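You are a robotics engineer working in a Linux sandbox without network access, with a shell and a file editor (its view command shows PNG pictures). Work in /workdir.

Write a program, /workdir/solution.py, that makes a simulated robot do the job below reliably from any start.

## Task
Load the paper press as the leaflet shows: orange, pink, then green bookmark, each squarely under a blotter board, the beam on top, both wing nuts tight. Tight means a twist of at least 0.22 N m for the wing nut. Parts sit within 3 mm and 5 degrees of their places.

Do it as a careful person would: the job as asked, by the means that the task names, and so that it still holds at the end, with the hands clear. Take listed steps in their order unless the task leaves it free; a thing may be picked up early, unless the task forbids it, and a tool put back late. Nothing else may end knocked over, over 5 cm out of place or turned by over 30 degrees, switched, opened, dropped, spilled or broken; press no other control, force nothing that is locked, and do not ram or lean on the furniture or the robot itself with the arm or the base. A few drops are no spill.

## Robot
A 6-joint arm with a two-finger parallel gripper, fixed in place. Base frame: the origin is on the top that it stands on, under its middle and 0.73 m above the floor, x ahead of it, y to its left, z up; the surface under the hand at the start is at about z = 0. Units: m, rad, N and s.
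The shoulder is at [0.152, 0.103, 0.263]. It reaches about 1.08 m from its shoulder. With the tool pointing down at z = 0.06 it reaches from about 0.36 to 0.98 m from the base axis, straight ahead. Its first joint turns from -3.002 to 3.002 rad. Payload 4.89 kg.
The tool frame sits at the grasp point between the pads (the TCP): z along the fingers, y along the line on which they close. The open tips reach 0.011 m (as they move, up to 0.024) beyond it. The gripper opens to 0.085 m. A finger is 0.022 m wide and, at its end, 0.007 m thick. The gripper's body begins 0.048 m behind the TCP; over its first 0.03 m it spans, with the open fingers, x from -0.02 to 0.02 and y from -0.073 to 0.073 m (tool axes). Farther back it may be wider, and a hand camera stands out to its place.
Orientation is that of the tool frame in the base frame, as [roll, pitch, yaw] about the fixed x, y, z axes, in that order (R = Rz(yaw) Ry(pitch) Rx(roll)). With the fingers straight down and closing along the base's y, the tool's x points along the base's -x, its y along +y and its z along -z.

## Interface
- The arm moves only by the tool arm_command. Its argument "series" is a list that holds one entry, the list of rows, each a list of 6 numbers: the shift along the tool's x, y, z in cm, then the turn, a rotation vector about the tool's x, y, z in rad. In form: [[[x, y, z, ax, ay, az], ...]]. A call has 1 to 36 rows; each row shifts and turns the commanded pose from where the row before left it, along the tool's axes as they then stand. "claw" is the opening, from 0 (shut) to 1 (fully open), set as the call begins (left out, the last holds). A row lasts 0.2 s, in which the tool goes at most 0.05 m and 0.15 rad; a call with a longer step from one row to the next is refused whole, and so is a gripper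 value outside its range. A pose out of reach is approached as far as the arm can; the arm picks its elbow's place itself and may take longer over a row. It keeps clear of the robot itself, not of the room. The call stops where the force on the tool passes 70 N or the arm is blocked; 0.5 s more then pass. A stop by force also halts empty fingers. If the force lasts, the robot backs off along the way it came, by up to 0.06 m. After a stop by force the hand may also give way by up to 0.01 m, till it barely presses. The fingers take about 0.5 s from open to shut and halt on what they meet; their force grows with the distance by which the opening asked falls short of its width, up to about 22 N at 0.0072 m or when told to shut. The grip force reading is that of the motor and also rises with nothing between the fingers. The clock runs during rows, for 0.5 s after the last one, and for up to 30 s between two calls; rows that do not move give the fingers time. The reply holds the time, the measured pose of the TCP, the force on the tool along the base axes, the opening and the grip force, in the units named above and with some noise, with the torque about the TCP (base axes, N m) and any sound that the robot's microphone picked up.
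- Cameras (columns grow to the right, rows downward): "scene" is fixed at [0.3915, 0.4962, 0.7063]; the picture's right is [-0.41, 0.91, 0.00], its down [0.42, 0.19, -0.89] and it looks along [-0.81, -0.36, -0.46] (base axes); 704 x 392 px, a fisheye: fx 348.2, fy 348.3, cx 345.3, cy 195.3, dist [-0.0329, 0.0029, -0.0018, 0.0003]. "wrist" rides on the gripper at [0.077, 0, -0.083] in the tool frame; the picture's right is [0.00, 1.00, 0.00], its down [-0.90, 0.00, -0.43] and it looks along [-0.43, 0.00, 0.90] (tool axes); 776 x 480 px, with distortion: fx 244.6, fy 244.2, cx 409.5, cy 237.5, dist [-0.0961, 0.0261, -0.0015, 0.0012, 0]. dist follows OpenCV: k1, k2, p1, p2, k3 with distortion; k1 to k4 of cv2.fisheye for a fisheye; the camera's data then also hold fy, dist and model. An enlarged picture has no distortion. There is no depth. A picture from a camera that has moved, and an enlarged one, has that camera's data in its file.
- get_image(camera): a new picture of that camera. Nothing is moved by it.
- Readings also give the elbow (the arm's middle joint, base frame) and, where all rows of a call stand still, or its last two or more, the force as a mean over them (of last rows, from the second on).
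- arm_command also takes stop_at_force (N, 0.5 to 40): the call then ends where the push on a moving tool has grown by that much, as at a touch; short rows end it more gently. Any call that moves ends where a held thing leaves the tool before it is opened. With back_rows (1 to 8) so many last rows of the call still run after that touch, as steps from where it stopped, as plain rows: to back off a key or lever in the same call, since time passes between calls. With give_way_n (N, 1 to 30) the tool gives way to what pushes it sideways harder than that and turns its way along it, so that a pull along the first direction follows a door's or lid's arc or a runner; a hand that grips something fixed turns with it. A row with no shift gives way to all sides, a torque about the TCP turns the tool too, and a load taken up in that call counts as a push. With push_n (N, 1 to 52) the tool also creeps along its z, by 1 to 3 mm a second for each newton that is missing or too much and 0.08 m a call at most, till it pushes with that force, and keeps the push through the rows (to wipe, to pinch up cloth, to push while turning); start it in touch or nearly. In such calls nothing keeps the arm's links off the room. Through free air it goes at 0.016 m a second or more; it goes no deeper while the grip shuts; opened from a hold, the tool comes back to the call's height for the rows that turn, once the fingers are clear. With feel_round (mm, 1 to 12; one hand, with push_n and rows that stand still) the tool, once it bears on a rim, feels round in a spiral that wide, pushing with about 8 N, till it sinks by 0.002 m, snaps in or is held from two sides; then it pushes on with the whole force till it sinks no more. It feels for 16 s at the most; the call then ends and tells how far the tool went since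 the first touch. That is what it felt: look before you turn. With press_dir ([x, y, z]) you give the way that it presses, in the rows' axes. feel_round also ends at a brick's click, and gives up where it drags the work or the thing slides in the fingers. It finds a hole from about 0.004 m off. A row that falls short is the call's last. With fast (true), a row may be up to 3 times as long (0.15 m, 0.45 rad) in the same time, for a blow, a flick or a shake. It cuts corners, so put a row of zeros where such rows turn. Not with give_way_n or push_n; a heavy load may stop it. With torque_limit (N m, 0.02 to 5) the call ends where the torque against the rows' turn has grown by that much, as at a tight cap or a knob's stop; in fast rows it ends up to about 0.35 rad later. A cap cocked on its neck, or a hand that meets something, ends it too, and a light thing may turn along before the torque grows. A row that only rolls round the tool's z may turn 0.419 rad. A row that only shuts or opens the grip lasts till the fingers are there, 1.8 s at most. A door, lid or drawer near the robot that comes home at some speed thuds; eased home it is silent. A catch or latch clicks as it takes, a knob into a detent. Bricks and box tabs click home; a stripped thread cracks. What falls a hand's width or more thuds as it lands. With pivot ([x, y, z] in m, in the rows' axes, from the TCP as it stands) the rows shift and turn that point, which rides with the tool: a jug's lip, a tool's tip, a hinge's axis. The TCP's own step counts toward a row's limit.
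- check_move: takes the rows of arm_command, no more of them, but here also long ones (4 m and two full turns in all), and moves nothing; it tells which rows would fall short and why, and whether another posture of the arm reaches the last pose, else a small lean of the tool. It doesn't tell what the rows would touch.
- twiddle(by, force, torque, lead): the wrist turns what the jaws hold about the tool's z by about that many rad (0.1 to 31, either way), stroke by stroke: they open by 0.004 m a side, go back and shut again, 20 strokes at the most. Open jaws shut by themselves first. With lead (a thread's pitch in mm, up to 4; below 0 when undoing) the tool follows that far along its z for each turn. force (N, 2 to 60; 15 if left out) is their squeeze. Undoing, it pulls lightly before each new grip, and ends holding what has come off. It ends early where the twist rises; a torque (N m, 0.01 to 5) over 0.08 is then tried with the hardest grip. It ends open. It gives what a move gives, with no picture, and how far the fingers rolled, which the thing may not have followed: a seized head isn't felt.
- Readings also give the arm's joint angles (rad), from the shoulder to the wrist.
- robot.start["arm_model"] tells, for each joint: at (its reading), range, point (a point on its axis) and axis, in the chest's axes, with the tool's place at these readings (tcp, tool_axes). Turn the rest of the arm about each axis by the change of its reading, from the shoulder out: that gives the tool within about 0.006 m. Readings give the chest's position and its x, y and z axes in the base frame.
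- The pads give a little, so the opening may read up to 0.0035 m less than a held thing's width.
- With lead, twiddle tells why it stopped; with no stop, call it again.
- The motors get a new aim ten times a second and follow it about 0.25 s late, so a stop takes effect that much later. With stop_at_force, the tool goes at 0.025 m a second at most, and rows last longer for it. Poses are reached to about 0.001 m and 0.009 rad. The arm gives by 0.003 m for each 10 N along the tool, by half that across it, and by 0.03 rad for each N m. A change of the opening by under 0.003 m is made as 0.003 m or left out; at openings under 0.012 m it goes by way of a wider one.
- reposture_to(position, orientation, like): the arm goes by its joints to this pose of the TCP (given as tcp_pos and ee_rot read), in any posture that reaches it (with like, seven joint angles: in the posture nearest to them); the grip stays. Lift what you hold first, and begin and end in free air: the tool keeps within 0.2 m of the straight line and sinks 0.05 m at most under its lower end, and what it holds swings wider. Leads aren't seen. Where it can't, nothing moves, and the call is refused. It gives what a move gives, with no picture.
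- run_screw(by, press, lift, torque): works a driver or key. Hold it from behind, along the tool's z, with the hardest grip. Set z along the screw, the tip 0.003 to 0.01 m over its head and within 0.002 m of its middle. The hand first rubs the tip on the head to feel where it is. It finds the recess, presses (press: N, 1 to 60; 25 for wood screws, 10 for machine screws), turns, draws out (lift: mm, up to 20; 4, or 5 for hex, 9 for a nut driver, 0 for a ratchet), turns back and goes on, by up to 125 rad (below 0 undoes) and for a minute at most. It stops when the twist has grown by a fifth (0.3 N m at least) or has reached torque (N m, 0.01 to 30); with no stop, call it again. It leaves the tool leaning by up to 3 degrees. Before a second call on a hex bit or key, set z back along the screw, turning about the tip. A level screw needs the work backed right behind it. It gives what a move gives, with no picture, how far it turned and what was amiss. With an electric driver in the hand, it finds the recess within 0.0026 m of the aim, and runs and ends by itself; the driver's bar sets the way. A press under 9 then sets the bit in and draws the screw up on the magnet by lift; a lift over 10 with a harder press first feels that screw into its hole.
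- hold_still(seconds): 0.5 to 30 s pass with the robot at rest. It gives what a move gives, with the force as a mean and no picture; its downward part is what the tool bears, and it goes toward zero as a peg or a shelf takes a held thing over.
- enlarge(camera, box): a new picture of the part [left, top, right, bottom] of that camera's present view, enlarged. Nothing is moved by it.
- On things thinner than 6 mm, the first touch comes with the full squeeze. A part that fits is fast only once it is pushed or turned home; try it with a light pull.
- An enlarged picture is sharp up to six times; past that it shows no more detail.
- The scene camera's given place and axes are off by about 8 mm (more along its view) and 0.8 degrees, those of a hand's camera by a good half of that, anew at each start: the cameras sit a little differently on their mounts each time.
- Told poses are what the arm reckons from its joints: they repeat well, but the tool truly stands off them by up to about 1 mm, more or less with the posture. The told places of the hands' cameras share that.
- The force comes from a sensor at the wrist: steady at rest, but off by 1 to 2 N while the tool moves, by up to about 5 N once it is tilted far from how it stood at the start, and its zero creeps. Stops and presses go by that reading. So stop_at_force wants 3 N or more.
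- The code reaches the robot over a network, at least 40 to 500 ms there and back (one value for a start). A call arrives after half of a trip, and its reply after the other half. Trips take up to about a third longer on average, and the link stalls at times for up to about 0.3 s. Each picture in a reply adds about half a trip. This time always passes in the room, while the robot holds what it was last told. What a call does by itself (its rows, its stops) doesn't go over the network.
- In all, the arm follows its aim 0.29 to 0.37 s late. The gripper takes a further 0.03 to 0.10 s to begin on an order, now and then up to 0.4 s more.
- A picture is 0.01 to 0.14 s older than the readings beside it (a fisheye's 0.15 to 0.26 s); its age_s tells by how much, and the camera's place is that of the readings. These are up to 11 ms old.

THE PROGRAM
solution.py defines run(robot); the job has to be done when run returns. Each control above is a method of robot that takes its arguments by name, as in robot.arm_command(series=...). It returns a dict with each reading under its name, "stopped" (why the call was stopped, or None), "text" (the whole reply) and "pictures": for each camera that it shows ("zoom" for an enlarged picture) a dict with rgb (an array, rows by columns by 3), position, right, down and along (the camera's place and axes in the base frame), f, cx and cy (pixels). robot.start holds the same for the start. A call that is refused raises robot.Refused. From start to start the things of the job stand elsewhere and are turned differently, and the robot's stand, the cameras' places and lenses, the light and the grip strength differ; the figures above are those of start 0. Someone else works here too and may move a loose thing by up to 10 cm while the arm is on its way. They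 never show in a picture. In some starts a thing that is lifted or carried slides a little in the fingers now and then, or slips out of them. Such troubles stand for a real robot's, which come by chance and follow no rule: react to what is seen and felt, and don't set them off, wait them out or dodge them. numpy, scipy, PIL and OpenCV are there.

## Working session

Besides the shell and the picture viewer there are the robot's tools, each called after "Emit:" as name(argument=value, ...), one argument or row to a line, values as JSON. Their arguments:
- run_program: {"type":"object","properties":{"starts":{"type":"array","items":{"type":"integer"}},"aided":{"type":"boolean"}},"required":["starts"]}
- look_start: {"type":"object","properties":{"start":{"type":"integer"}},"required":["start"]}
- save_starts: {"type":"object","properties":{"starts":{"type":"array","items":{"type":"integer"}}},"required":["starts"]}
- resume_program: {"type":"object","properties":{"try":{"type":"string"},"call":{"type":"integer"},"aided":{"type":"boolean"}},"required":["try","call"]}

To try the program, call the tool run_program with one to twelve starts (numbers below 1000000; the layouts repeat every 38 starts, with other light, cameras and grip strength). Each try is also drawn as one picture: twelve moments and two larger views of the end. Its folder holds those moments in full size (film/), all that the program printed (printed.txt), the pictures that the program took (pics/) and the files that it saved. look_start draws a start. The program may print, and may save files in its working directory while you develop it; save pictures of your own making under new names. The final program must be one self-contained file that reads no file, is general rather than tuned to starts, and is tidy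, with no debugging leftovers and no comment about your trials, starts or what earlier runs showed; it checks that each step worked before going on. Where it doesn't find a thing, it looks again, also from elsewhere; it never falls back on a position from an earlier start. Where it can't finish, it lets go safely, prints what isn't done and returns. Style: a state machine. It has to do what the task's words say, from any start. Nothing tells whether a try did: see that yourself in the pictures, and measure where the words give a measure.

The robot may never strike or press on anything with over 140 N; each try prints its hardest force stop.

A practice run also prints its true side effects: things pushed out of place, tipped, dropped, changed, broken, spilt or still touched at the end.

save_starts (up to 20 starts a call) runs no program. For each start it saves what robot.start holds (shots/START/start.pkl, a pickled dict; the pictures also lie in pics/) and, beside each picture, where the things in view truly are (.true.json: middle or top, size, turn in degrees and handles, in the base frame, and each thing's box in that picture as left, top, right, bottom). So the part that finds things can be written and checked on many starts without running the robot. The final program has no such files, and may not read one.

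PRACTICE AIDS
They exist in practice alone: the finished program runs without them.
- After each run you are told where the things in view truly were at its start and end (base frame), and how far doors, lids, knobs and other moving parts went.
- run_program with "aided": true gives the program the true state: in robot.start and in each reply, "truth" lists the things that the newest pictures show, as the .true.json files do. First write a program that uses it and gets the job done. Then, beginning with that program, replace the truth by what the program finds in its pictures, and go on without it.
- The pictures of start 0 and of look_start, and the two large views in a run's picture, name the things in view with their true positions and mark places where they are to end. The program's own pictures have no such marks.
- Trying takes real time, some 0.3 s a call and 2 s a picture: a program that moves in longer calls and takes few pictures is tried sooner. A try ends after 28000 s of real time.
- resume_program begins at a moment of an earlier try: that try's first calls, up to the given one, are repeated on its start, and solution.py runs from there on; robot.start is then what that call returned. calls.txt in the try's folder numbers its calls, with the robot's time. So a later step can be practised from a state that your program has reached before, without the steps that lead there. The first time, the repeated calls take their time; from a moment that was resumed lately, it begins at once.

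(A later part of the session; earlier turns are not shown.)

```bash
cd /workdir && sed -n 1,620p src/60_job.py
```

```text
# ---------------------------------------------------------------- the job

WORK_MIDDLE = np.array([0.24, -0.53, 0.0])
LOOKOUTS = ((0, 0), (0, 0.25), (0, -0.28), (-0.22, -0.05), (-0.18, -0.3))      # about that middle
PARKING = list(itertools.product((0.06, 0.09, 0.13), (-0.52, -0.6, -0.45, -0.56, -0.68))) + [(0.02, -0.6)]

TIP_DEPTH = {"board": 0.007, "beam": 0.013, **dict.fromkeys(BOOKMARKS, 0.0045)}
GRIP_TRIES = {"board": 3, "beam": 6, **dict.fromkeys(BOOKMARKS, 2)}       # before the part is shifted
PINCH_LEAN = -0.5       # on a flat support, only the corners of leaning fingertips get hold of a bookmark
LANE = {1: 0.105, -1: -0.142}       # where parts wait beside the press: on its open side, on the beam's side
CARRY_LIFT = 0.016                  # how far above their seats they are carried

PROBES = MM * np.array([(0, 0, 0), (0, 0, 0), (1.2, 0, 0), (-1.2, 0, 0), (0, 1.2, 0), (0, -1.2, 0)])

NUT_GRIP_HEIGHT = 0.030     # of the TCP over the hub's foot
ROLL_LIMIT = 2.9
FORK_OPENING, FORK_PLAY = 0.024, 0.72       # and the turn until the fingers meet the wings
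# Stud and twist (N m).  One nut alone would tip the beam, so both are run down and then tightened in turn.
TIGHTENING = ((1, 0.15), (0, 0.3), (1, 0.4), (0, 0.4), (1, 0.4))

PATIENCE = 100      # so many states may pass without progress
NUT_PATIENCE = 30   # and so many before a nut that will not stand up is left for later


class Job:
    def __init__(self, robot):
        self.arm = Arm(robot)
        self.press = None               # the base's top face
        self.layers = 0                 # how many parts of STACK lie in the press
        self.begun = 0                  # and how many have been taken up
        self.dropped = False            # whether the last of them fell and has not been put right
        self.home = None                # where it first lay
        self.standing = []              # loose nuts that were seen to stand on their hubs
        self.threaded = [None, None]    # the nuts on the studs, in the frame of the press
        self.tight = 0                  # how many steps of TIGHTENING are done
        self.overviews = []
        self.rests = []                 # boxes round the parts on their rails
        self.beam_rest = self.beam = None
        self.brass = []                 # places where a loose nut may lie
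        self.lead = None                # where to look first for the thing in work
        self.part = self.nut = None     # where that thing lay before it was taken
        self.origin = None              # the tool's pose as it was taken
        self.grip = None
        self.bad_grips = []
        self.putting_down = False
        self.press_drawn = False        # whether the press was drawn aside to make room
        self.reviewed = False           # whether the press was seen from above after a doubt
        self.idle = 0                   # how many states have passed without progress

    # ---- what is known

    @property
    def kind(self):
        return STACK[self.layers]

    @property
    def stacked(self):
        return self.layers == len(STACK)

    @property
    def stud(self):
        """The first stud whose nut is not yet down at the beam, or None."""
        return next((index for index, nut in enumerate(self.threaded) if nut is None or gap_under(nut) > 0.0004), None)

    @property
    def progress(self):
        return self.layers, sum(nut is not None for nut in self.threaded), self.tight, len(self.standing)

    def seat(self, layers, lift=0.0):
        """Where the top face of so many layers belongs."""
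        return self.press @ pose((0, 0, stack_height(layers) + lift))

    def press_boxes(self):
        boxes = [box_under(self.press, "base")]
        boxes += [box_under(self.seat(n), kind) for n, kind in enumerate(STACK[:self.layers], 1) if kind not in BOOKMARKS]
        tops = [(STUD_R, STUD_TOP) if nut is None else (NUT_SPAN / 2, nut[2, 3] + 0.022) for nut in self.threaded]
        return boxes + [post_box(self.press, x, 0, *top) for x, top in zip(STUDS[:, 0], tops)]

    def floor_at(self, place):
        """The height of the stack, the base or the table, whichever is under a place."""
        return max((frame[2, 3] for frame, low, high in self.press_boxes()[:-2]
                    if clearance([(*place[:2], 0)], [(frame, low, high)]) < 0), default=0.0)

    def obstacles(self, nut):
        """What the hand has to miss as it takes or leaves a nut."""
        middle = apply(nut, NUT_MIDDLE)
        boxes = self.press_boxes() + self.rests + [BACK_LIMIT]
        boxes += [nut_box(place) for place in self.brass if np.linalg.norm((place - middle)[:2]) > 0.025]
        if self.beam_rest is not None:
            pegs = [post_box(self.beam_rest, x, 0.028, 0.0035, 0.008) for x in (-0.05, 0.05)]
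            boxes += [box_under(self.beam_rest, "beam rest")] + pegs
            if not self.stacked:
                boxes.append(box_under(self.beam, "beam"))
        return boxes

    def is_untried(self, tool):
        changes = (change_between(tool, bad) for bad in self.bad_grips)
        return all(np.linalg.norm(c[:3]) > 0.0028 or np.linalg.norm(c[3:]) > 0.12 for c in changes)

    # ---- looking

    def overview(self, index):
        """A picture from one of the lookouts, taken once until forgotten."""
        while len(self.overviews) <= index:
            middle = WORK_MIDDLE + (*LOOKOUTS[len(self.overviews)], 0)
            self.arm.visit(pose(middle + (0.09, 0, 0.33), pointing_down(np.pi, -0.4)), FULL_OPENING)
            self.overviews.append((self.arm.zoom(middle + box_corners((-0.24, -0.26, 0), (0.24, 0.26, 0))), middle))
        return self.overviews[index]

    def sightings(self, kind, heights, lookouts=range(len(LOOKOUTS))):
        """Places of a kind of part, from one lookout after another.  Boards come from the open side
        first, so that none is carried over another."""
        for view, middle in map(self.overview, lookouts):
            found = find_parts(view, kind, middle, (0.24, 0.3), heights)
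            yield from sorted(found, key=lambda frame: frame[0, 3]) if kind == "board" else found

    def brass_seen(self, index):
        view, middle = self.overview(index)
        return self.brass_in(view, middle, (0.26, 0.28))

    def brass_in(self, view, middle, half):
        """Places on the table or on the press where a picture shows brass, other than on the studs."""
        for nut in self.threaded:
            if nut is not None:
                view.hide(apply(self.press @ nut, box_corners((-0.022, -0.01, 0), (0.022, 0.01, 0.023))))
        return [place for floor in sorted({0.0, self.press[2, 3], self.floor_at(self.press[:3, 3])})
                for place in brass_spots(view, middle, half, floor + 0.012)
                if abs(self.floor_at(place) - floor) < 0.02 and clearance([place], [BACK_LIMIT]) > 0]

    def hover(self, frame, aside, opening):
        """Puts the camera over a flat part, or that far to its side."""
        level = flat_pose(frame[:3, 3], yaw_of(frame))
        self.arm.visit(level @ pose((-0.012, aside, max(0.115, 0.14 - frame[2, 3])), pointing_down(0)), opening)

    def fit_press(self, view, seed, reaches=(3, 1.5, 1)):
        return Fit([view], PressEdges(stack_height(min(self.layers + 1, len(STACK)))), seed, LYING, reaches)

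    def search_press(self):
        """The likeliest place of the press in a wide picture."""
        view, tops = self.arm.look(), {(kind, stack_height(n)) for n, kind in enumerate(("base", *STACK))
                                       if kind not in BOOKMARKS and n <= self.layers + 1}
        seeds = [same_way_round(shifted(seed, -top * Z)) for kind, top in sorted(tops, key=lambda top: top[1])[-2:]
                 for seed in search(view, MODEL[kind], self.press[:3, 3], 0.14, self.press[2, 3] + top, 6)]
        fits = [self.fit_press(view, seed, (8, 5, 3, 1.5, 1)) for seed in [self.press] + seeds]
        return max(fits, key=PressEdges.merit).frame

    def check_press(self, sure=False):
        """Measures the press anew from above.  Unless sure of its place, looks round for it if it is not plain to see."""
        place = self.press
        for _ in range(3):
            self.arm.visit(place @ pose((-0.018, 0, 0.135), pointing_down(0)), 0.07)
            view = self.arm.zoom(around_press(place))
            fit = self.fit_press(view, place, (1.5, 1) if sure else (3, 1.5, 1))
            merit = PressEdges.merit(fit)
            if not sure and merit < 0.65:
                place = self.search_press()
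                if apart(place, fit.frame) > 0.003 or merit < 0.3:
                    continue
            self.press = fit.frame
            return view
        raise Setback("the press is not to be seen")

    def press_is_unchanged(self):
        """A look from beside the press, since a held part would hide it from above."""
        view = self.arm.zoom(around_press(self.press))
        view.hide(around(self.arm.load, self.kind, 0.002))
        return self.is_outlined(view, self.layers, 0.003)

    def is_outlined(self, view, layers, tolerance):
        """Whether a picture of the press shows the edges of the top one of so many layers in their place."""
        seat = self.seat(layers)
        fit = Fit([view], MODEL[("base", *STACK)[layers]], seat, LYING, (3, 1.5, 1), 0.8)
        error = change_between(seat, fit.frame)
        return fit.score > 0.5 and np.linalg.norm(error[:2]) < tolerance and abs(error[5]) < 0.045

    def is_seated(self, view, layers, tolerance, trusted=True):
        """Whether a picture from above shows the top one of so many layers in its place."""
        kind, seat = STACK[layers - 1], self.seat(layers)
        if kind in BOOKMARKS:
            astray = (shows_blotter(view, seat) or not has_all_edges(view, kind, seat, trusted)
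                      or apart(likeliest_place(view, kind, seat), seat) > tolerance)
        else:
            astray = abs(Fit([view], MODEL[kind], seat, LEVEL, (3, 1.5, 1)).frame[2, 3] - seat[2, 3]) > 0.006
        return not astray and self.is_outlined(view, layers, tolerance) and looks_like(kind, view, seat, trusted)

    def inspect(self, kind, guess):
        """The pose of a loose part at or near a guess, from close above it; None if it is not there."""
        for _ in range(4):
            views = []
            for aside in (0.018, -0.018) if kind == "beam" else (0.045, 0):     # the beam's side looks like its top
                self.hover(guess, aside, SIZE[kind][1] + 0.016)
                views.append(self.arm.zoom(around(guess, kind, 0.014)))
            fit = fit_part(views, kind, guess)
            if convincing(kind, views[-1], fit) and apart(fit.frame, guess) < 0.012 and self.is_loose(kind, fit.frame):
                return fit.frame
            heights = [SIZE[kind][2] + 0.006, 0.035, 0.06]
            found = [frame for frame in find_parts(self.arm.look(), kind, guess[:3, 3], 0.16, heights)
                     if self.is_loose(kind, frame)]
            if not found:
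                return None
            guess = min(found, key=lambda frame: apart(frame, guess))
        return None

    def is_loose(self, kind, frame):
        """False for the press itself and for the boards that are already in it."""
        return kind != "board" or apart(frame, self.press) > 0.02 or (
            frame[2, 3] > self.seat(self.layers)[2, 3] + 0.005)

    def nut_views(self, place):
        """Close pictures of a place from three sides."""
        views = []
        for offset in ((0.04, -0.06), (-0.04, -0.06), (0, 0.03)):
            self.arm.visit(pose(place + (*offset, 0.125), pointing_down(np.pi / 2)), FULL_OPENING)
            views.append(self.arm.zoom(place + box_corners((-0.03, -0.03, -0.012), (0.03, 0.03, 0.012))))
            for frame, low, high in self.press_boxes()[:-2]:
                if frame[2, 3] > place[2]:
                    views[-1].hide(apply(frame, box_corners((*low[:2], -0.008), high)))
        return views

    def inspect_nut(self, place):
        """The pose of a loose nut at or near a place; None if there is none."""
        for _ in range(2):
            nut = find_nut(self.nut_views(place), place)
            if nut is not None and is_near(apply(nut, NUT_MIDDLE), place, 0.018) and self.is_wanted(nut[:3, 3]):
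                return nut
            spots = list(filter(self.is_wanted, self.brass_in(self.arm.look(), place, 0.13)))
            if not spots:
                return None
            place = min(spots, key=lambda spot: np.linalg.norm(spot - place))
        return None

    def is_wanted(self, place):
        """False for a nut that is on its stud and, until the stack is built, for one that stands ready."""
        settled = [self.press @ nut for nut in self.threaded if nut is not None] if self.stacked else self.standing
        return not any(is_near(place, nut[:3, 3], 0.02) for nut in settled)

    def forget_nut(self, place):
        self.standing = [nut for nut in self.standing if not is_near(nut[:3, 3], place, 0.025)]
        self.brass = [other for other in self.brass if not is_near(other, place, 0.025)]

    def nut_on_stud(self, index):
        """The pose, in the frame of the press, of the nut that is seen on a stud; None if there is none."""
        views = self.nut_views(apply(self.press, STUDS[index]) + 0.002 * Z)
        seeds = [self.press @ flat_pose(STUDS[index] - drop * Z, yaw)
                 for drop in (0.002, 0.008, 0.014) for yaw in np.radians(np.arange(0, 180, 12))]
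        seeds.sort(key=lambda seed: Fit(views, NUT_TOP, seed, UPRIGHT, (3,)).score)
        fit = max((Fit(views, NUT_TOP, seed, UPRIGHT, (3, 2, 1.5, 1, 0.7)) for seed in seeds[-6:]), key=lambda fit: fit.score)
        nut = inverse(self.press) @ fit.frame
        if fit.score < 0.6 or not is_near(nut[:3, 3], STUDS[index], 0.003):
            return None
        return flat_pose((*STUDS[index, :2], nut[2, 3]), yaw_of(nut))

    def measure_held(self):
        """Finds how the held flat part sits in the fingers; tells by how much that is news."""
        guess = self.arm.load
        view = self.arm.zoom(around(guess, self.kind, 0.008))
        changes = [(slide, 0, 0, 0, pitch, 0) for pitch in (0, -0.08, 0.08, -0.2, 0.2) for slide in (0, -0.008, 0.008)]
        best = Fit([view], MODEL[self.kind], guess, HELD, (1.5, 1))
        for change in changes:
            if best.score > 0.85 and best.sides.min() > 0.4:
                break
            fit = Fit([view], MODEL[self.kind], nudged(guess, np.array(change)), HELD, (5, 3, 3, 1.5, 1))
            best = fit if fit.score > best.score + 0.02 else best
        if best.score < 0.55:
            raise Setback(f"the {NAMES[self.kind]} is not seen in the fingers")
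        before, self.arm.held = self.arm.held, inverse(self.arm.tool) @ best.frame
        return np.abs(apply(before, STUDS * (1, 1, 0)) - apply(self.arm.held, STUDS * (1, 1, 0))).max()

    # ---- states: each does a step, checks it and names the next state
< truncated lines 272-346 >
...   on_rails = abs(self.part[2, 3] - RAIL_TOP - thickness) < 0.003 and tilt_of(self.part) < 0.05
            leans = (0, -0.25, -0.35, PINCH_LEAN) if on_rails else (PINCH_LEAN, PINCH_LEAN - 0.2)
            places += (-0.066,)
        choices = sorted(itertools.product(leans, places), key=lambda choice: abs(choice[0]) + 8 * abs(choice[1]))
        hand = hand_points(width + 0.010)
        hand = hand[hand[:, 2] < finger_reach(width) - 0.014]
        for heading, (lean, along) in itertools.product((0, np.pi), choices):
            tips = pose((along, 0, 0.007 * abs(np.sin(lean)) - TIP_DEPTH[kind]), pointing_down(0, lean))
            grip = tips @ pose((0, 0, -finger_reach(width)))
            here = self.part @ flat_pose((0, 0, 0), heading) @ grip
            if all(clearance(apply(tool, hand), self.press_boxes()) > 0.0005
                   for tool in (here, self.seat(self.layers + 1) @ grip)):
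                yield here

    def take_part(self):
        arm, kind = self.arm, self.kind
        _, width, thickness = SIZE[kind]
        self.lead, self.putting_down = self.part, False
        if self.begun <= self.layers:
            self.home = self.part
        if (kind in BOOKMARKS and 0.0012 < self.part[2, 3] - self.home[2, 3] < 0.004 and tilt_of(self.part) < 0.05
                and apart(self.part, self.home) > 0.02 and len(self.bad_grips) < 2):
            return self.drag_home
        off_seat, roll = change_between(self.seat(self.layers + 1), self.part), abs(self.part[2, 1])
        if (kind in BOOKMARKS and abs(off_seat[2]) < 0.004 and tilt_of(self.part) < 0.06
                and np.linalg.norm(off_seat[:2]) < 0.045 and len(self.bad_grips) < 4):
            return self.slide_part
        grips = self.grips_for(kind) if roll < 0.1 + 30 * thickness and len(self.bad_grips) < GRIP_TRIES[kind] else ()
        grip = next((g for g in grips if self.is_untried(g) and arm.can_come_to(g)), None)
        if grip is None:
            self.bad_grips, self.overviews = [], []
            if self.side_of(self.part) < 0 and apart(self.part, self.press) < 0.12 and not self.press_drawn:
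                return self.draw_press
            return self.topple_part if roll > 0.1 else self.drag_part
        self.bad_grips.append(grip)
        arm.come_to(grip, width + 0.010, TIP_DEPTH[kind] + 0.012)
        if arm.feel(grip, 4) and not arm.is_at(grip, 0.005):
            raise Setback(f"the fingers came down on something at the {NAMES[kind]}")
        arm.grip(width - 0.004 if kind in BOOKMARKS else 0)
        if abs(arm.opening - width + 0.0015) > 0.003 or not arm.holds:
            raise Setback(f"the fingers did not get the {NAMES[kind]}")
        self.origin, self.begun, self.dropped = arm.tool, max(self.begun, self.layers + 1), False
        arm.held = inverse(arm.tool) @ same_way_round(self.part, arm.tool[:3, 0])
        arm.lift(0.02)
        self.bad_grips = []
        self.measure_held()
        return self.carry_part

    def put_fingertips(self, place, heading, opening):
        """Comes straight down toward a place; tells whether the fingertips met something."""
        tools = [pose(place + finger_reach(opening) * Z, pointing_down(heading + half)) for half in (0, np.pi)]
        tool = next(filter(self.arm.can_come_to, tools), None)
        if tool is None:
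            raise Setback(f"the {NAMES[self.kind]} is out of reach")
        self.bad_grips.append(tool)
        self.arm.come_to(tool, opening, max(self.part[2, 3] - place[2], 0) + 0.014)
        return self.arm.feel(tool, 3.5)

    def shove(self, goal, place, opening):
        """Presses the fingertips on a place of the part and slides it to a pose."""
        arm = self.arm
        if not self.put_fingertips(place - 0.008 * Z, yaw_of(self.part) + np.pi / 2, opening):
            raise Setback(f"the fingertips did not meet the {NAMES[self.kind]}")
        way = arm.path([goal @ inverse(flat_pose(self.part[:3, 3], yaw_of(self.part))) @ arm.tool], 0.002, 0.03)
        arm.command([STILL] * 2 + way + [STILL], push_n=4)
        arm.move(shifted(arm.tool, 0.03 * Z))
        self.lead = goal

    def slide_part(self):
        """Slides a bookmark that lies askew on the stack into its place."""
        seat = same_way_round(self.seat(self.layers + 1), self.part[:3, 0])
        seat[2, 3] = self.part[2, 3]
        self.shove(seat, (seat[:3, 3] + self.part[:3, 3]) / 2, FULL_OPENING)
        self.dropped = apart(seat, self.part) > 0.008
        return self.check_layer

    def drag_part(self):
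        """Draws a part that cannot be gripped where it lies out from the press."""
        middle = self.part[:3, 3]
        self.shove(flat_pose(middle + 0.035 * self.press[:3, 1] * self.side_of(self.part), yaw_of(self.part)), middle, 0)
        self.bad_grips = []
        return self.find_part

    def drag_home(self):
        """Slides a bookmark off another one, since the fingers would take both."""
        home = same_way_round(self.home, self.part[:3, 0])
        self.shove(flat_pose((*home[:2, 3], self.part[2, 3]), yaw_of(home)), self.part[:3, 3], 0)
        return self.find_part

    def topple_part(self):
        """Pushes aslant at one end of a leaning part, so that it slides down and lies flat."""
        arm, part = self.arm, same_way_round(self.part, self.press[:3, 3] - self.part[:3, 3])
        along, downhill = unit(part[:3, 0] * (1, 1, 0)), unit(part[:3, 2] * (1, 1, 0))
        place = apply(part, (-SIZE[self.kind][0] / 2, 0, 0)) - 0.02 * along + 0.006 * downhill
        place[2] = max(place[2] - 0.03, 0.001)
        if self.put_fingertips(place, yaw_of(part) + np.pi / 2, 0):
            arm.move(shifted(arm.tool, 0.002 * Z))
        arm.feel(shifted(arm.tool, 0.012 * along), 6)
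        arm.feel(shifted(arm.tool, 0.04 * along + 0.03 * downhill), 6)
        arm.move(shifted(arm.tool, 0.002 * Z - 0.012 * along), shifted(arm.tool, 0.04 * Z - 0.012 * along))
        self.lead = flat_pose((*(part[:3, 3] + 0.04 * along + 0.02 * downhill)[:2], SIZE[self.kind][2]), yaw_of(part))
        self.bad_grips = []
        return self.find_part

    def draw_press(self):
        """Frees a part that has fallen between the press and the beam rest: draws the press aside
        by its studs, then sweeps over the gap to lay down what stands on edge there."""
        arm, aside = self.arm, 0.028 * self.press[:3, 1]
        self.press_drawn, self.overviews = True, []
        for stud in STUDS:
            grip = self.press @ pose(stud + (finger_reach(0) - 0.018) * Z, pointing_down(0))
            arm.come_to(grip, 0.05, 0.024)
            if not arm.feel(grip, 4):
                arm.grip(0)
                arm.feel(shifted(grip, aside), 15)
                arm.grip(0.05)
            arm.move(shifted(arm.tool, 0.03 * Z))
        self.press = shifted(self.press, 0.85 * aside)
        self.check_press()
        sweep = self.press @ pose((0, -0.05, finger_reach(0) + 0.004), pointing_down(0))
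        arm.come_to(sweep, 0, 0.035)
        if not arm.feel(sweep, 3.5):
            arm.feel(shifted(sweep, -2 * aside), 6)
        arm.move(shifted(arm.tool, 0.04 * Z))
        self.lead = self.in_lane(-1, SIZE[self.kind][2])
        return self.find_part

    def side_of(self, frame):
        """1 for the open side of the press, -1 for a place alongside it on the beam's side."""
        along, across, _ = apply(inverse(self.press), frame[:3, 3])
        return -1 if across < -0.03 and abs(along) < 0.18 else 1

    def way_clear(self, frames):
        """Whether the held part and the hand miss the press on a way through these poses of the part."""
        points = np.vstack([box_surface(*part_box(self.kind), 0.006),
                            apply(inverse(self.arm.held), hand_points(round(self.arm.opening, 3)))])
        return all(clearance(apply(nudged(a, t * change_between(a, b)), points), self.press_boxes()) > 0.005
                   for a, b in zip(frames, frames[1:]) for t in np.linspace(0, 1, 15))

    def carry(self, goal):
        """Takes the held part to a pose: round the press and low, so that a slip does no harm; else over it."""
        arm, start = self.arm, self.arm.load
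        ends = [apply(inverse(self.press), frame[:3, 3]) for frame in (start, goal)]
        past_stud = STUD_X + 0.012 + SIZE[self.kind][0] / 2
        corner = (np.clip(max(ends[0][0], ends[1][0], key=abs), -past_stud, past_stud),
                  max(ends[0][1], ends[1][1], key=lambda across: across * self.side_of(start)))
        low = max(self.seat(self.layers + 1, CARRY_LIFT)[2, 3], start[2, 3])
        high = self.press[2, 3] + STUD_TOP + 0.012 + SIZE[self.kind][2] + 0.12 * np.sin(tilt_of(start))
        for height, corners in ((low, [self.press @ pose((*corner, 0))]), (max(high, low), [])):
            frames = [shifted(frame, Z * (height - frame[2, 3])) for frame in (start, *corners, goal)]
            way = [arm.within_reach(frame @ inverse(arm.held)) for frame in frames]
            if self.way_clear([tool @ arm.held for tool in way]) and arm.reaches(*way):
                break
        if not corners:
            arm.lift(height - start[2, 3])
        arm.move(*way, goal @ inverse(arm.held))

    def in_lane(self, side, height):
        """The place on that side of the press for a part whose top is that high."""
        place = self.press @ pose((0, LANE[side], 0))
        return shifted(place, Z * (height - place[2, 3]))

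    def carry_part(self):
        self.carry(self.in_lane(self.side_of(self.part), self.seat(self.layers + 1, CARRY_LIFT)[2, 3]))
        if not self.reviewed and not self.press_is_unchanged():
            self.reviewed = True
            raise Setback("the press is not as it was left")
        self.measure_held()
        return self.lay_part

    def seated_tool(self, lift=0.0, offset=(0, 0, 0)):
        """The tool's pose with the held part that far over its seat."""
        return shifted(self.seat(self.layers + 1, lift), offset) @ inverse(self.arm.held)

    def align(self, lift, offset=(0, 0, 0), *by_way_of):
        """Brings the held part that far over its seat, and again if it sits otherwise in the fingers."""
        for _ in range(3):
            self.arm.move(*by_way_of, self.seated_tool(lift, offset), tolerance=0.0006)
            by_way_of = ()
            if self.measure_held() < 0.0007:
                return

    def thread_part(self):
        """Gets the holes of the held part over the studs."""
        arm, over_studs = self.arm, STUD_TOP - stack_height(self.layers)
        for offset in PROBES:
            above = self.seated_tool(over_studs + 0.012)
            self.align(over_studs + 0.004, offset, shifted(arm.tool, Z * max(above[2, 3] - arm.tool[2, 3], 0)), above)
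            entered = self.seated_tool(over_studs - 0.006, offset)
            if any(not arm.feel(entered, force, 0.002) for force in (3.5, 4.5)) and self.measure_held() < 0.002:
                return
        raise Setback(f"the {NAMES[self.kind]} caught on a stud")

    def lay_part(self):
        arm, kind = self.arm, self.kind
        if kind in BOOKMARKS:
            self.align(0.008, (0, 0, 0), self.seated_tool(CARRY_LIFT))
        else:
            self.thread_part()
        seated = self.seated_tool()
        for force in (4, 6, 8, 10):
            arm.feel(shifted(seated, -0.002 * Z), force)
            if arm.tool[2, 3] - seated[2, 3] < (0.006 if kind in BOOKMARKS else 0.003):
                break
        arm.let_go(SIZE[kind][1] + 0.014)
        return self.check_layer

    def check_layer(self):
        self.reviewed = False
        view = self.check_press()
        if not self.is_seated(view, self.layers + 1, 0.002 if self.kind in BOOKMARKS else 0.003, not self.dropped):
            self.lead = likeliest_place(view, self.kind, self.seat(self.layers + 1))
            raise Setback(f"the {NAMES[self.kind]} does not lie in its place")
        self.layers += 1
        self.lead, self.bad_grips = None, []
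        return self.choose

    def put_back(self):
        """Sets the held part down where it came from, or beside the press if it came from on top of it."""
        arm, place = self.arm, self.origin @ self.arm.held
        if place[2, 3] > 0.03 or tilt_of(place) > 0.15:
            place = self.in_lane(1, SIZE[self.kind][2])
        if apart(arm.load, place) > 0.01:
            self.carry(shifted(place, 0.02 * Z))
        arm.feel(shifted(place, -0.002 * Z) @ inverse(arm.held), 4)
        arm.let_go(SIZE[self.kind][1] + 0.014)
        self.lead = place
        return self.review_stack

    def review_stack(self):
        """With nothing else on the press, makes sure that the last layer is still in its place."""
        view = self.check_press()
        if self.layers and not self.is_seated(view, self.layers, 0.0025):
            self.layers -= 1
            self.lead, self.reviewed = likeliest_place(view, self.kind, self.seat(self.layers + 1)), False
        return self.choose

    # ---- states for the nuts

    def find_nut(self):
        leads = [] if self.lead is None else [self.lead]
        self.lead = None
        known = [apply(nut, NUT_MIDDLE) for nut in leads + self.standing] + self.brass
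        seen = (place for index in range(len(LOOKOUTS)) for place in self.brass_seen(index))
        tried = []
        for place in filter(self.is_wanted, itertools.chain(known, seen)):
            if any(np.linalg.norm(place - other) < 0.015 for other in tried):
                continue
            tried.append(place)
            self.nut = self.inspect_nut(place)
            self.forget_nut(place)
            if self.nut is None:
                continue
            self.forget_nut(apply(self.nut, NUT_MIDDLE))
            self.brass.append(apply(self.nut, NUT_MIDDLE))
            if self.stacked or not is_upright(self.nut) or self.floor_at(self.nut[:3, 3]):
                return self.take_nut
            self.standing.append(self.nut)
            return self.choose
        raise Setback("a wing nut was not found")

    def take_nut(self):
        arm = self.arm
        obstacles = [box for box in self.obstacles(self.nut) if clearance([apply(self.nut, (0, 0, 0.004))], [box]) > 0]
        grips = itertools.islice((g for g in nut_grips(self.nut, obstacles) if self.is_untried(g.tool)), 60)
        self.grip = grip = next((g for g in grips if arm.can_come_to(g.tool)), None)
        self.lead, self.putting_down = self.nut, False
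        if grip is None:
            raise Setback("there is no room to take a wing nut")
        self.bad_grips.append(grip.tool)
        arm.come_to(grip.tool, grip.opening, 0.022)
        if arm.feel(shifted(grip.tool, -0.003 * Z * grip.grazes), 4) and not arm.is_at(grip.tool, 0.003):
            raise Setback("the fingers came down on something at a wing nut")
        if grip.grazes:     # the fingertips swing down as they shut
            arm.command([(0, 0, finger_reach(grip.opening) - finger_reach(grip.span), 0, 0, 0)])
```

```bash
cd /workdir && sed -n 268,350p src/60_job.py
```

```text
        before, self.arm.held = self.arm.held, inverse(self.arm.tool) @ best.frame
        return np.abs(apply(before, STUDS * (1, 1, 0)) - apply(self.arm.held, STUDS * (1, 1, 0))).max()

    # ---- states: each does a step, checks it and names the next state

    def choose(self):
        if self.press is None:
            return self.find_press
        if self.layers == 0 and len(self.standing) < 2 and self.idle < NUT_PATIENCE:
            return self.find_nut
        if not self.stacked:
            return self.find_part
        if self.stud is not None:
            return self.find_nut if self.threaded[self.stud] is None else self.screw_down
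        return self.tighten if self.tight < len(TIGHTENING) else self.finish

    def find_press(self):
        arm = self.arm
        arm.go(shifted(arm.tool, Z * max(0.35 - arm.tool[2, 3], 0)))
        arm.swing_toward(WORK_MIDDLE)
        arm.visit(pose(WORK_MIDDLE + (0.1, 0, 0.38), pointing_down(np.pi, -0.4)), FULL_OPENING)
        arm.camera.cast = colour_cast(arm.look(), WORK_MIDDLE)
        for self.press in self.sightings("base", [SIZE["base"][2]]):
            self.press[2, 3] = SIZE["base"][2]
            views = []
            for *place, heading, lean in ((0, -0.08, 0.14, 0, 0), (0, 0.1, 0.14, 0, 0), (-0.03, 0, 0.14, np.pi / 2, 0),
                                          (0.02, 0, 0.2, 0, -0.4), (0, 0, 0.14, -np.pi / 2, 0), (-0.01, 0, 0.12, 0, 0)):
                arm.visit(self.press @ pose(place, pointing_down(heading, lean)))
                views.append(arm.zoom(around_press(self.press)))
            self.press = calibrate(arm.camera, views, self.press)
            if self.press is not None:
                self.press = self.fit_press(views[-1], self.press).frame
                return self.survey
        self.press = None
        raise Setback("the press was not found")

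    def survey(self):
        """Notes what stands round the nuts."""
        self.rests = [box_under(frame, kind, 0.014) for kind in ("board", *BOOKMARKS)
                      for frame in self.sightings(kind, [SIZE[kind][2] + RAIL_TOP], [1 + (kind == "board")])
                      if self.is_loose(kind, frame)]
        self.brass = self.brass_seen(0)
        guess = next(self.sightings("beam", [0.026]), None)
        self.beam = None if guess is None else self.inspect("beam", guess)
        if self.beam is not None:
            self.beam_rest = self.beam @ pose((0, 0.03, -SIZE["beam"][2]))
        return self.choose

    # ---- states for the flat parts

    def find_part(self):
        kind = self.kind
        leads = [] if self.lead is None else [self.lead]
        self.lead = self.nut = None
        heights = [SIZE[kind][2] + 0.012, self.seat(self.layers + 1)[2, 3]]
        for guess in itertools.chain(leads, self.sightings(kind, heights)):
            if self.is_loose(kind, guess):
                self.part = self.inspect(kind, guess)
                if self.part is not None:
                    return self.take_part
        return self.recount

    def recount(self):
        """The part is nowhere else, so looks whether it lies in the press after all."""
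        view = self.check_press()
        for layers in range(self.begun, self.layers, -1):
            if self.is_seated(view, layers, 0.0025):
                self.layers = layers
                return self.choose
        if self.begun == len(STACK) and not self.press_drawn:
            return self.draw_press
        raise Setback(f"the {NAMES[self.kind]} was not found")

    def grips_for(self, kind):
        """Tool poses on the part that leave the hand room there and in the press, the best first."""
        _, width, thickness = SIZE[kind]
        leans, places = (0, 0.08, 0.16, -0.16, 0.3, -0.3), (0, 0.025, -0.025)
        if kind in BOOKMARKS:
            on_rails = abs(self.part[2, 3] - RAIL_TOP - thickness) < 0.003 and tilt_of(self.part) < 0.05
            leans = (0, -0.25, -0.35, PINCH_LEAN) if on_rails else (PINCH_LEAN, PINCH_LEAN - 0.2)
            places += (-0.066,)
        choices = sorted(itertools.product(leans, places), key=lambda choice: abs(choice[0]) + 8 * abs(choice[1]))
        hand = hand_points(width + 0.010)
```

```bash
cd /workdir && sed -n 620,830p src/60_job.py
```

```text
            arm.command([(0, 0, finger_reach(grip.opening) - finger_reach(grip.span), 0, 0, 0)])
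        arm.grip(grip.span - 0.005 if grip.by_tips else 0.008)
        if not arm.holds or (grip.by_tips and abs(arm.opening - grip.span + 0.0005) > 0.0025):
            raise Setback("the fingers did not get a wing nut")
        arm.held = inverse(arm.tool) @ self.nut
        self.forget_nut(apply(self.nut, NUT_MIDDLE))
        if arm.feel(arm.tool @ pose((0, 0, -0.02)), 5 + max(arm.force[2], 0), 0.005):
            arm.let_go(grip.opening)
            raise Setback("a wing nut is caught and cannot be lifted")
        self.bad_grips.pop()
        self.lead = None
        ready = self.stacked and grip.upright and grip.by_tips
        arm.move(shifted(arm.tool, 0.02 * Z), step=0.02, opening=0 if ready else None)
        return self.start_nut if ready else self.park_nut

    def parking_poses(self):
        """Tool poses that set the held nut down in the open, upright or ready to be stood up."""
        if self.grip.stands_it:
            turns = [pointing_down(np.pi / 2 + aside, self.grip.parking_lean) for aside in (0, 0.35, -0.35, 0.7, -0.7)]
        else:
            wings = self.nut[:3, 1 if self.grip.upright else 2]
            turns = [turn(Z * (heading - np.arctan2(wings[1], wings[0]))) @ self.grip.tool[:3, :3]
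                     for heading in (np.pi / 2, np.pi, 0)]
        for axes, place in itertools.product(turns, PARKING):
            nut = pose(rotation=axes) @ self.arm.held
            tool = pose((*place - apply(nut, NUT_MIDDLE)[:2], -apply(nut, NUT_POINTS)[:, 2].min()), axes)
            others = [nut_box(other) for other in self.brass]
            if (abs(self.arm.roll_at(tool)) < 2.9 and clearance([(*place, 0)], others) > 0.045
                    and clearance(apply(tool, hand_points(0.06)), others + self.rests + self.press_boxes()) > 0.008):
                yield tool

    def park_nut(self):
        arm = self.arm
        for tool in self.parking_poses():
            upright = pose((*tool[:2, 3], CLEAR_HEIGHT), pointing_down(heading_and_swing(tool)[0]))
            way = upright, shifted(tool, 0.05 * Z), shifted(tool, 0.012 * Z)
            if arm.reaches(*way, tool):
                break
        else:
            raise Setback("there is no room to set a wing nut down")
        arm.travel(upright, step=0.035)
        arm.move(*way[1:], step=0.02)
        arm.feel(shifted(tool, -0.004 * Z), 3.5, 0.002)
        self.lead = arm.load
        self.brass.append(apply(self.lead, NUT_MIDDLE))
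        arm.let_go(arm.opening + 0.016)
        arm.move(shifted(arm.tool, 0.05 * Z), step=0.015)
        self.overviews = []
        return self.check_nuts if self.stacked and self.putting_down else self.find_nut

    def measure_held_nut(self):
        """Finds how the nut sits in the fingers; tells whether it hangs straight enough for a stud."""
        view = self.arm.zoom(apply(self.arm.load, box_corners((-0.028, -0.015, -0.003), (0.028, 0.015, 0.025))))
        view.hidden[:] = 0
        guess = view.tool @ self.arm.held
        close = NutView(view, apply(guess, NUT_MIDDLE))
        fit = fit_nut([close], [guess], (0.003, 0.003, 0, 0.2, 0, 0.02)) if close.valid else None
        if fit is None:
            return False
        slide = apply(fit.frame, NUT_MIDDLE) - apply(guess, NUT_MIDDLE)
        self.arm.held = inverse(view.tool) @ shifted(guess, slide)
        return np.linalg.norm(slide) < 0.003 and tilt_of(fit.frame) < 0.08

    def start_nut(self):
        """Sets the held nut on the free stud and works it down to where the thread begins."""
        arm, stud = self.arm, apply(self.press, STUDS[self.stud])
        axes = pointing_down(yaw_of(self.press) + 1.0)
        for offset in PROBES[1:]:
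            arm.travel(pose(stud + 0.012 * Z - axes @ arm.held[:3, 3], axes), step=0.03)
            if not self.measure_held_nut():
                raise Setback("the wing nut hangs askew in the fingers")
            on_top = pose(stud + offset - axes @ arm.held[:3, 3], axes)
            arm.move(shifted(on_top, 0.003 * Z), step=0.01, tolerance=0.0006)
            if not arm.feel(shifted(on_top, -(LEAD_IN + 0.004) * Z), 4, 0.002):
                arm.lift(0.02, 4)
                raise Setback("the wing nut did not meet its stud")
            for _ in range(5):
                if on_top[2, 3] - arm.tool[2, 3] > LEAD_IN - 0.002:
                    yaw = yaw_of(inverse(self.press) @ arm.load)
                    self.threaded[self.stud], arm.held = flat_pose(STUDS[self.stud] - LEAD_IN * Z, yaw), None
                    return self.screw_down
                if not arm.roll_by(0.6, 0.1, push_n=5, torque_limit=0.15):
                    break
            arm.lift(0.012, 4)
        raise Setback("the wing nut did not go onto its stud")

    def reach_round(self, index, quarter):
        """Brings the open fingers round a nut on its stud, with the wrist wound back.  They close
        along the wings (quarter 1) or across them (quarter 0)."""
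        arm, nut = self.arm, self.press @ self.threaded[index]
        grips = [nut @ pose(Z * NUT_GRIP_HEIGHT, pointing_down((quarter + half) * np.pi / 2)) for half in (0, 2)]
        grip = min(grips, key=lambda grip: (arm.roll_at(grip) + ROLL_LIMIT) % (2 * np.pi))
        arm.grip(NUT_SPAN + 0.011)
        if apart(arm.tool, grip) < 0.006 and arm.tool[2, 3] < grip[2, 3] + 0.004:
            arm.roll_by(arm.roll_at(grip) - arm.roll)
            arm.move(grip, tolerance=0.001)
            return
        arm.move(shifted(arm.tool, Z * max(grip[2, 3] + 0.035 - arm.tool[2, 3], 0)), shifted(grip, 0.035 * Z))
        arm.move(shifted(grip, 0.018 * Z), tolerance=0.001)
        if arm.feel(grip):
            raise Setback("the fingers came down on a wing nut")

    def turn_nut(self, index, most, step, play=0.0, **options):
        """Turns the hand, and with it the nut, by up to an angle; tells whether the twist stopped it."""
        arm, before = self.arm, self.arm.roll
        arm.roll_by(min(most, ROLL_LIMIT - before), step, **options)
        if arm.stopped and "torque" not in arm.stopped:
            raise Setback(arm.stopped.split(";")[0])
        turned = arm.roll - before - play
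        self.threaded[index] = self.threaded[index] @ flat_pose(-Z * PITCH * turned / (2 * np.pi), -turned)
        return bool(arm.stopped)

    def screw_down(self):
        """Gives a nut half a turn, and so on until it is about down on the beam."""
        arm, index = self.arm, self.stud
        self.reach_round(index, 1)
        free = arm.force
        arm.grip(0)
        if not arm.holds or abs(arm.opening - NUT_SPAN) > 0.0025:
            raise Setback("the fingers did not get the wing nut on its stud")
        options = {"push_n": 4} if self.threaded[index][2, 3] > STUD_TOP - LEAD_IN - 0.001 else {}
        resisted = self.turn_nut(index, np.pi, 0.3, torque_limit=0.25, **options)
        self.press = shifted(self.press, 0.00007 * (arm.force - free) * (1, 1, 0))     # the stud pulls toward its axis
        return self.screw_down if self.stud == index and not resisted else self.check_nuts

    def leave_nut(self):
        self.arm.grip(NUT_SPAN + 0.014)
        self.arm.move(shifted(self.arm.tool, 0.04 * Z), step=0.02)

    def check_nuts(self):
        """Looks whether the nuts are on their studs, how far down they are and how they are turned."""
        self.leave_nut()
        self.threaded = [self.nut_on_stud(index) for index in range(len(STUDS))]
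        before, any_seen = self.press, any(nut is not None for nut in self.threaded)
        self.check_press(any_seen)
        if not any_seen and apart(before, self.press) > 0.002:
            return self.check_nuts
        for nut in self.threaded:
            if nut is None or gap_under(nut) > 0.0012:
                self.tight = 0
            else:
                nut[2, 3] = stack_height(len(STACK))
        return self.choose

    def tighten(self):
        """Pushes the wings round with the half-open fingers, which takes no friction."""
        index, torque = TIGHTENING[self.tight]
        self.reach_round(index, 0)
        self.arm.grip(FORK_OPENING)
        if self.arm.opening > FORK_OPENING + 0.003:
            raise Setback("the fingers did not get round the wing nut on its stud")
        if self.turn_nut(index, np.pi + FORK_PLAY, 0.06, FORK_PLAY, torque_limit=torque):
            self.tight += 1
        elif gap_under(self.threaded[index]) < -0.003:
            raise Setback("a wing nut does not get tight")
        return self.tighten if self.tight < len(TIGHTENING) else self.check_nuts

    # ---- ending, and setbacks

    def finish(self):
        self.arm.visit(self.press @ pose((0, 0.05, 0.22), pointing_down(0)))
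        print("The press is loaded and both wing nuts are tight.")

    def release(self):
        """Lowers what the hand holds until it rests, lets go and rises."""
        arm = self.arm
        carrying, arm.held = arm.held is not None, None
        if carrying:
            arm.feel(shifted(arm.tool, -Z * (arm.tool[2, 3] - 0.015)), 4)
        arm.grip(min(max(arm.opening, 0.04) + 0.012, FULL_OPENING))
        arm.go(shifted(arm.tool, 0.04 * Z), step=0.02)

    def recover(self):
        """Gets the hand free after a setback, and names the state that looks at what has happened."""
        arm = self.arm
        self.overviews = []
        if arm.held is not None and not self.putting_down:
            self.putting_down = True
            return self.put_back if self.nut is None else self.park_nut
        lost, arm.lost = arm.lost if arm.held is None else arm.load, None
        self.release()
        if lost is not None:
            height = self.floor_at(lost[:3, 3]) + (0.012 if self.nut is None else 0)
            self.lead, self.dropped = flat_pose((*lost[:2, 3], height), yaw_of(lost)), True
            if self.nut is None and apart(lost, self.press) < 0.02:
                return self.check_layer
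        return self.check_nuts if self.stacked else self.choose

    def give_up(self):
        undone = [f"lay the {NAMES[kind]}" for kind in STACK[self.layers:]]
        undone += ["put a wing nut on its stud" for nut in self.threaded if nut is None]
        print("Not done:", ", ".join(undone + ["tighten the wing nuts"]))
        with contextlib.suppress(Setback, self.arm.robot.Refused):
            self.release()


def run(robot):
    job = Job(robot)
    state, best = job.choose, job.progress
    while state:
        try:
            state = state()
        except (Setback, robot.Refused, ValueError) as setback:
            print("Setback:", setback)
            state = job.recover
        job.idle = 0 if job.progress > best else job.idle + 1
        best = max(best, job.progress)
        if job.idle > PATIENCE and state:
            state, job.idle = job.give_up, 0
```

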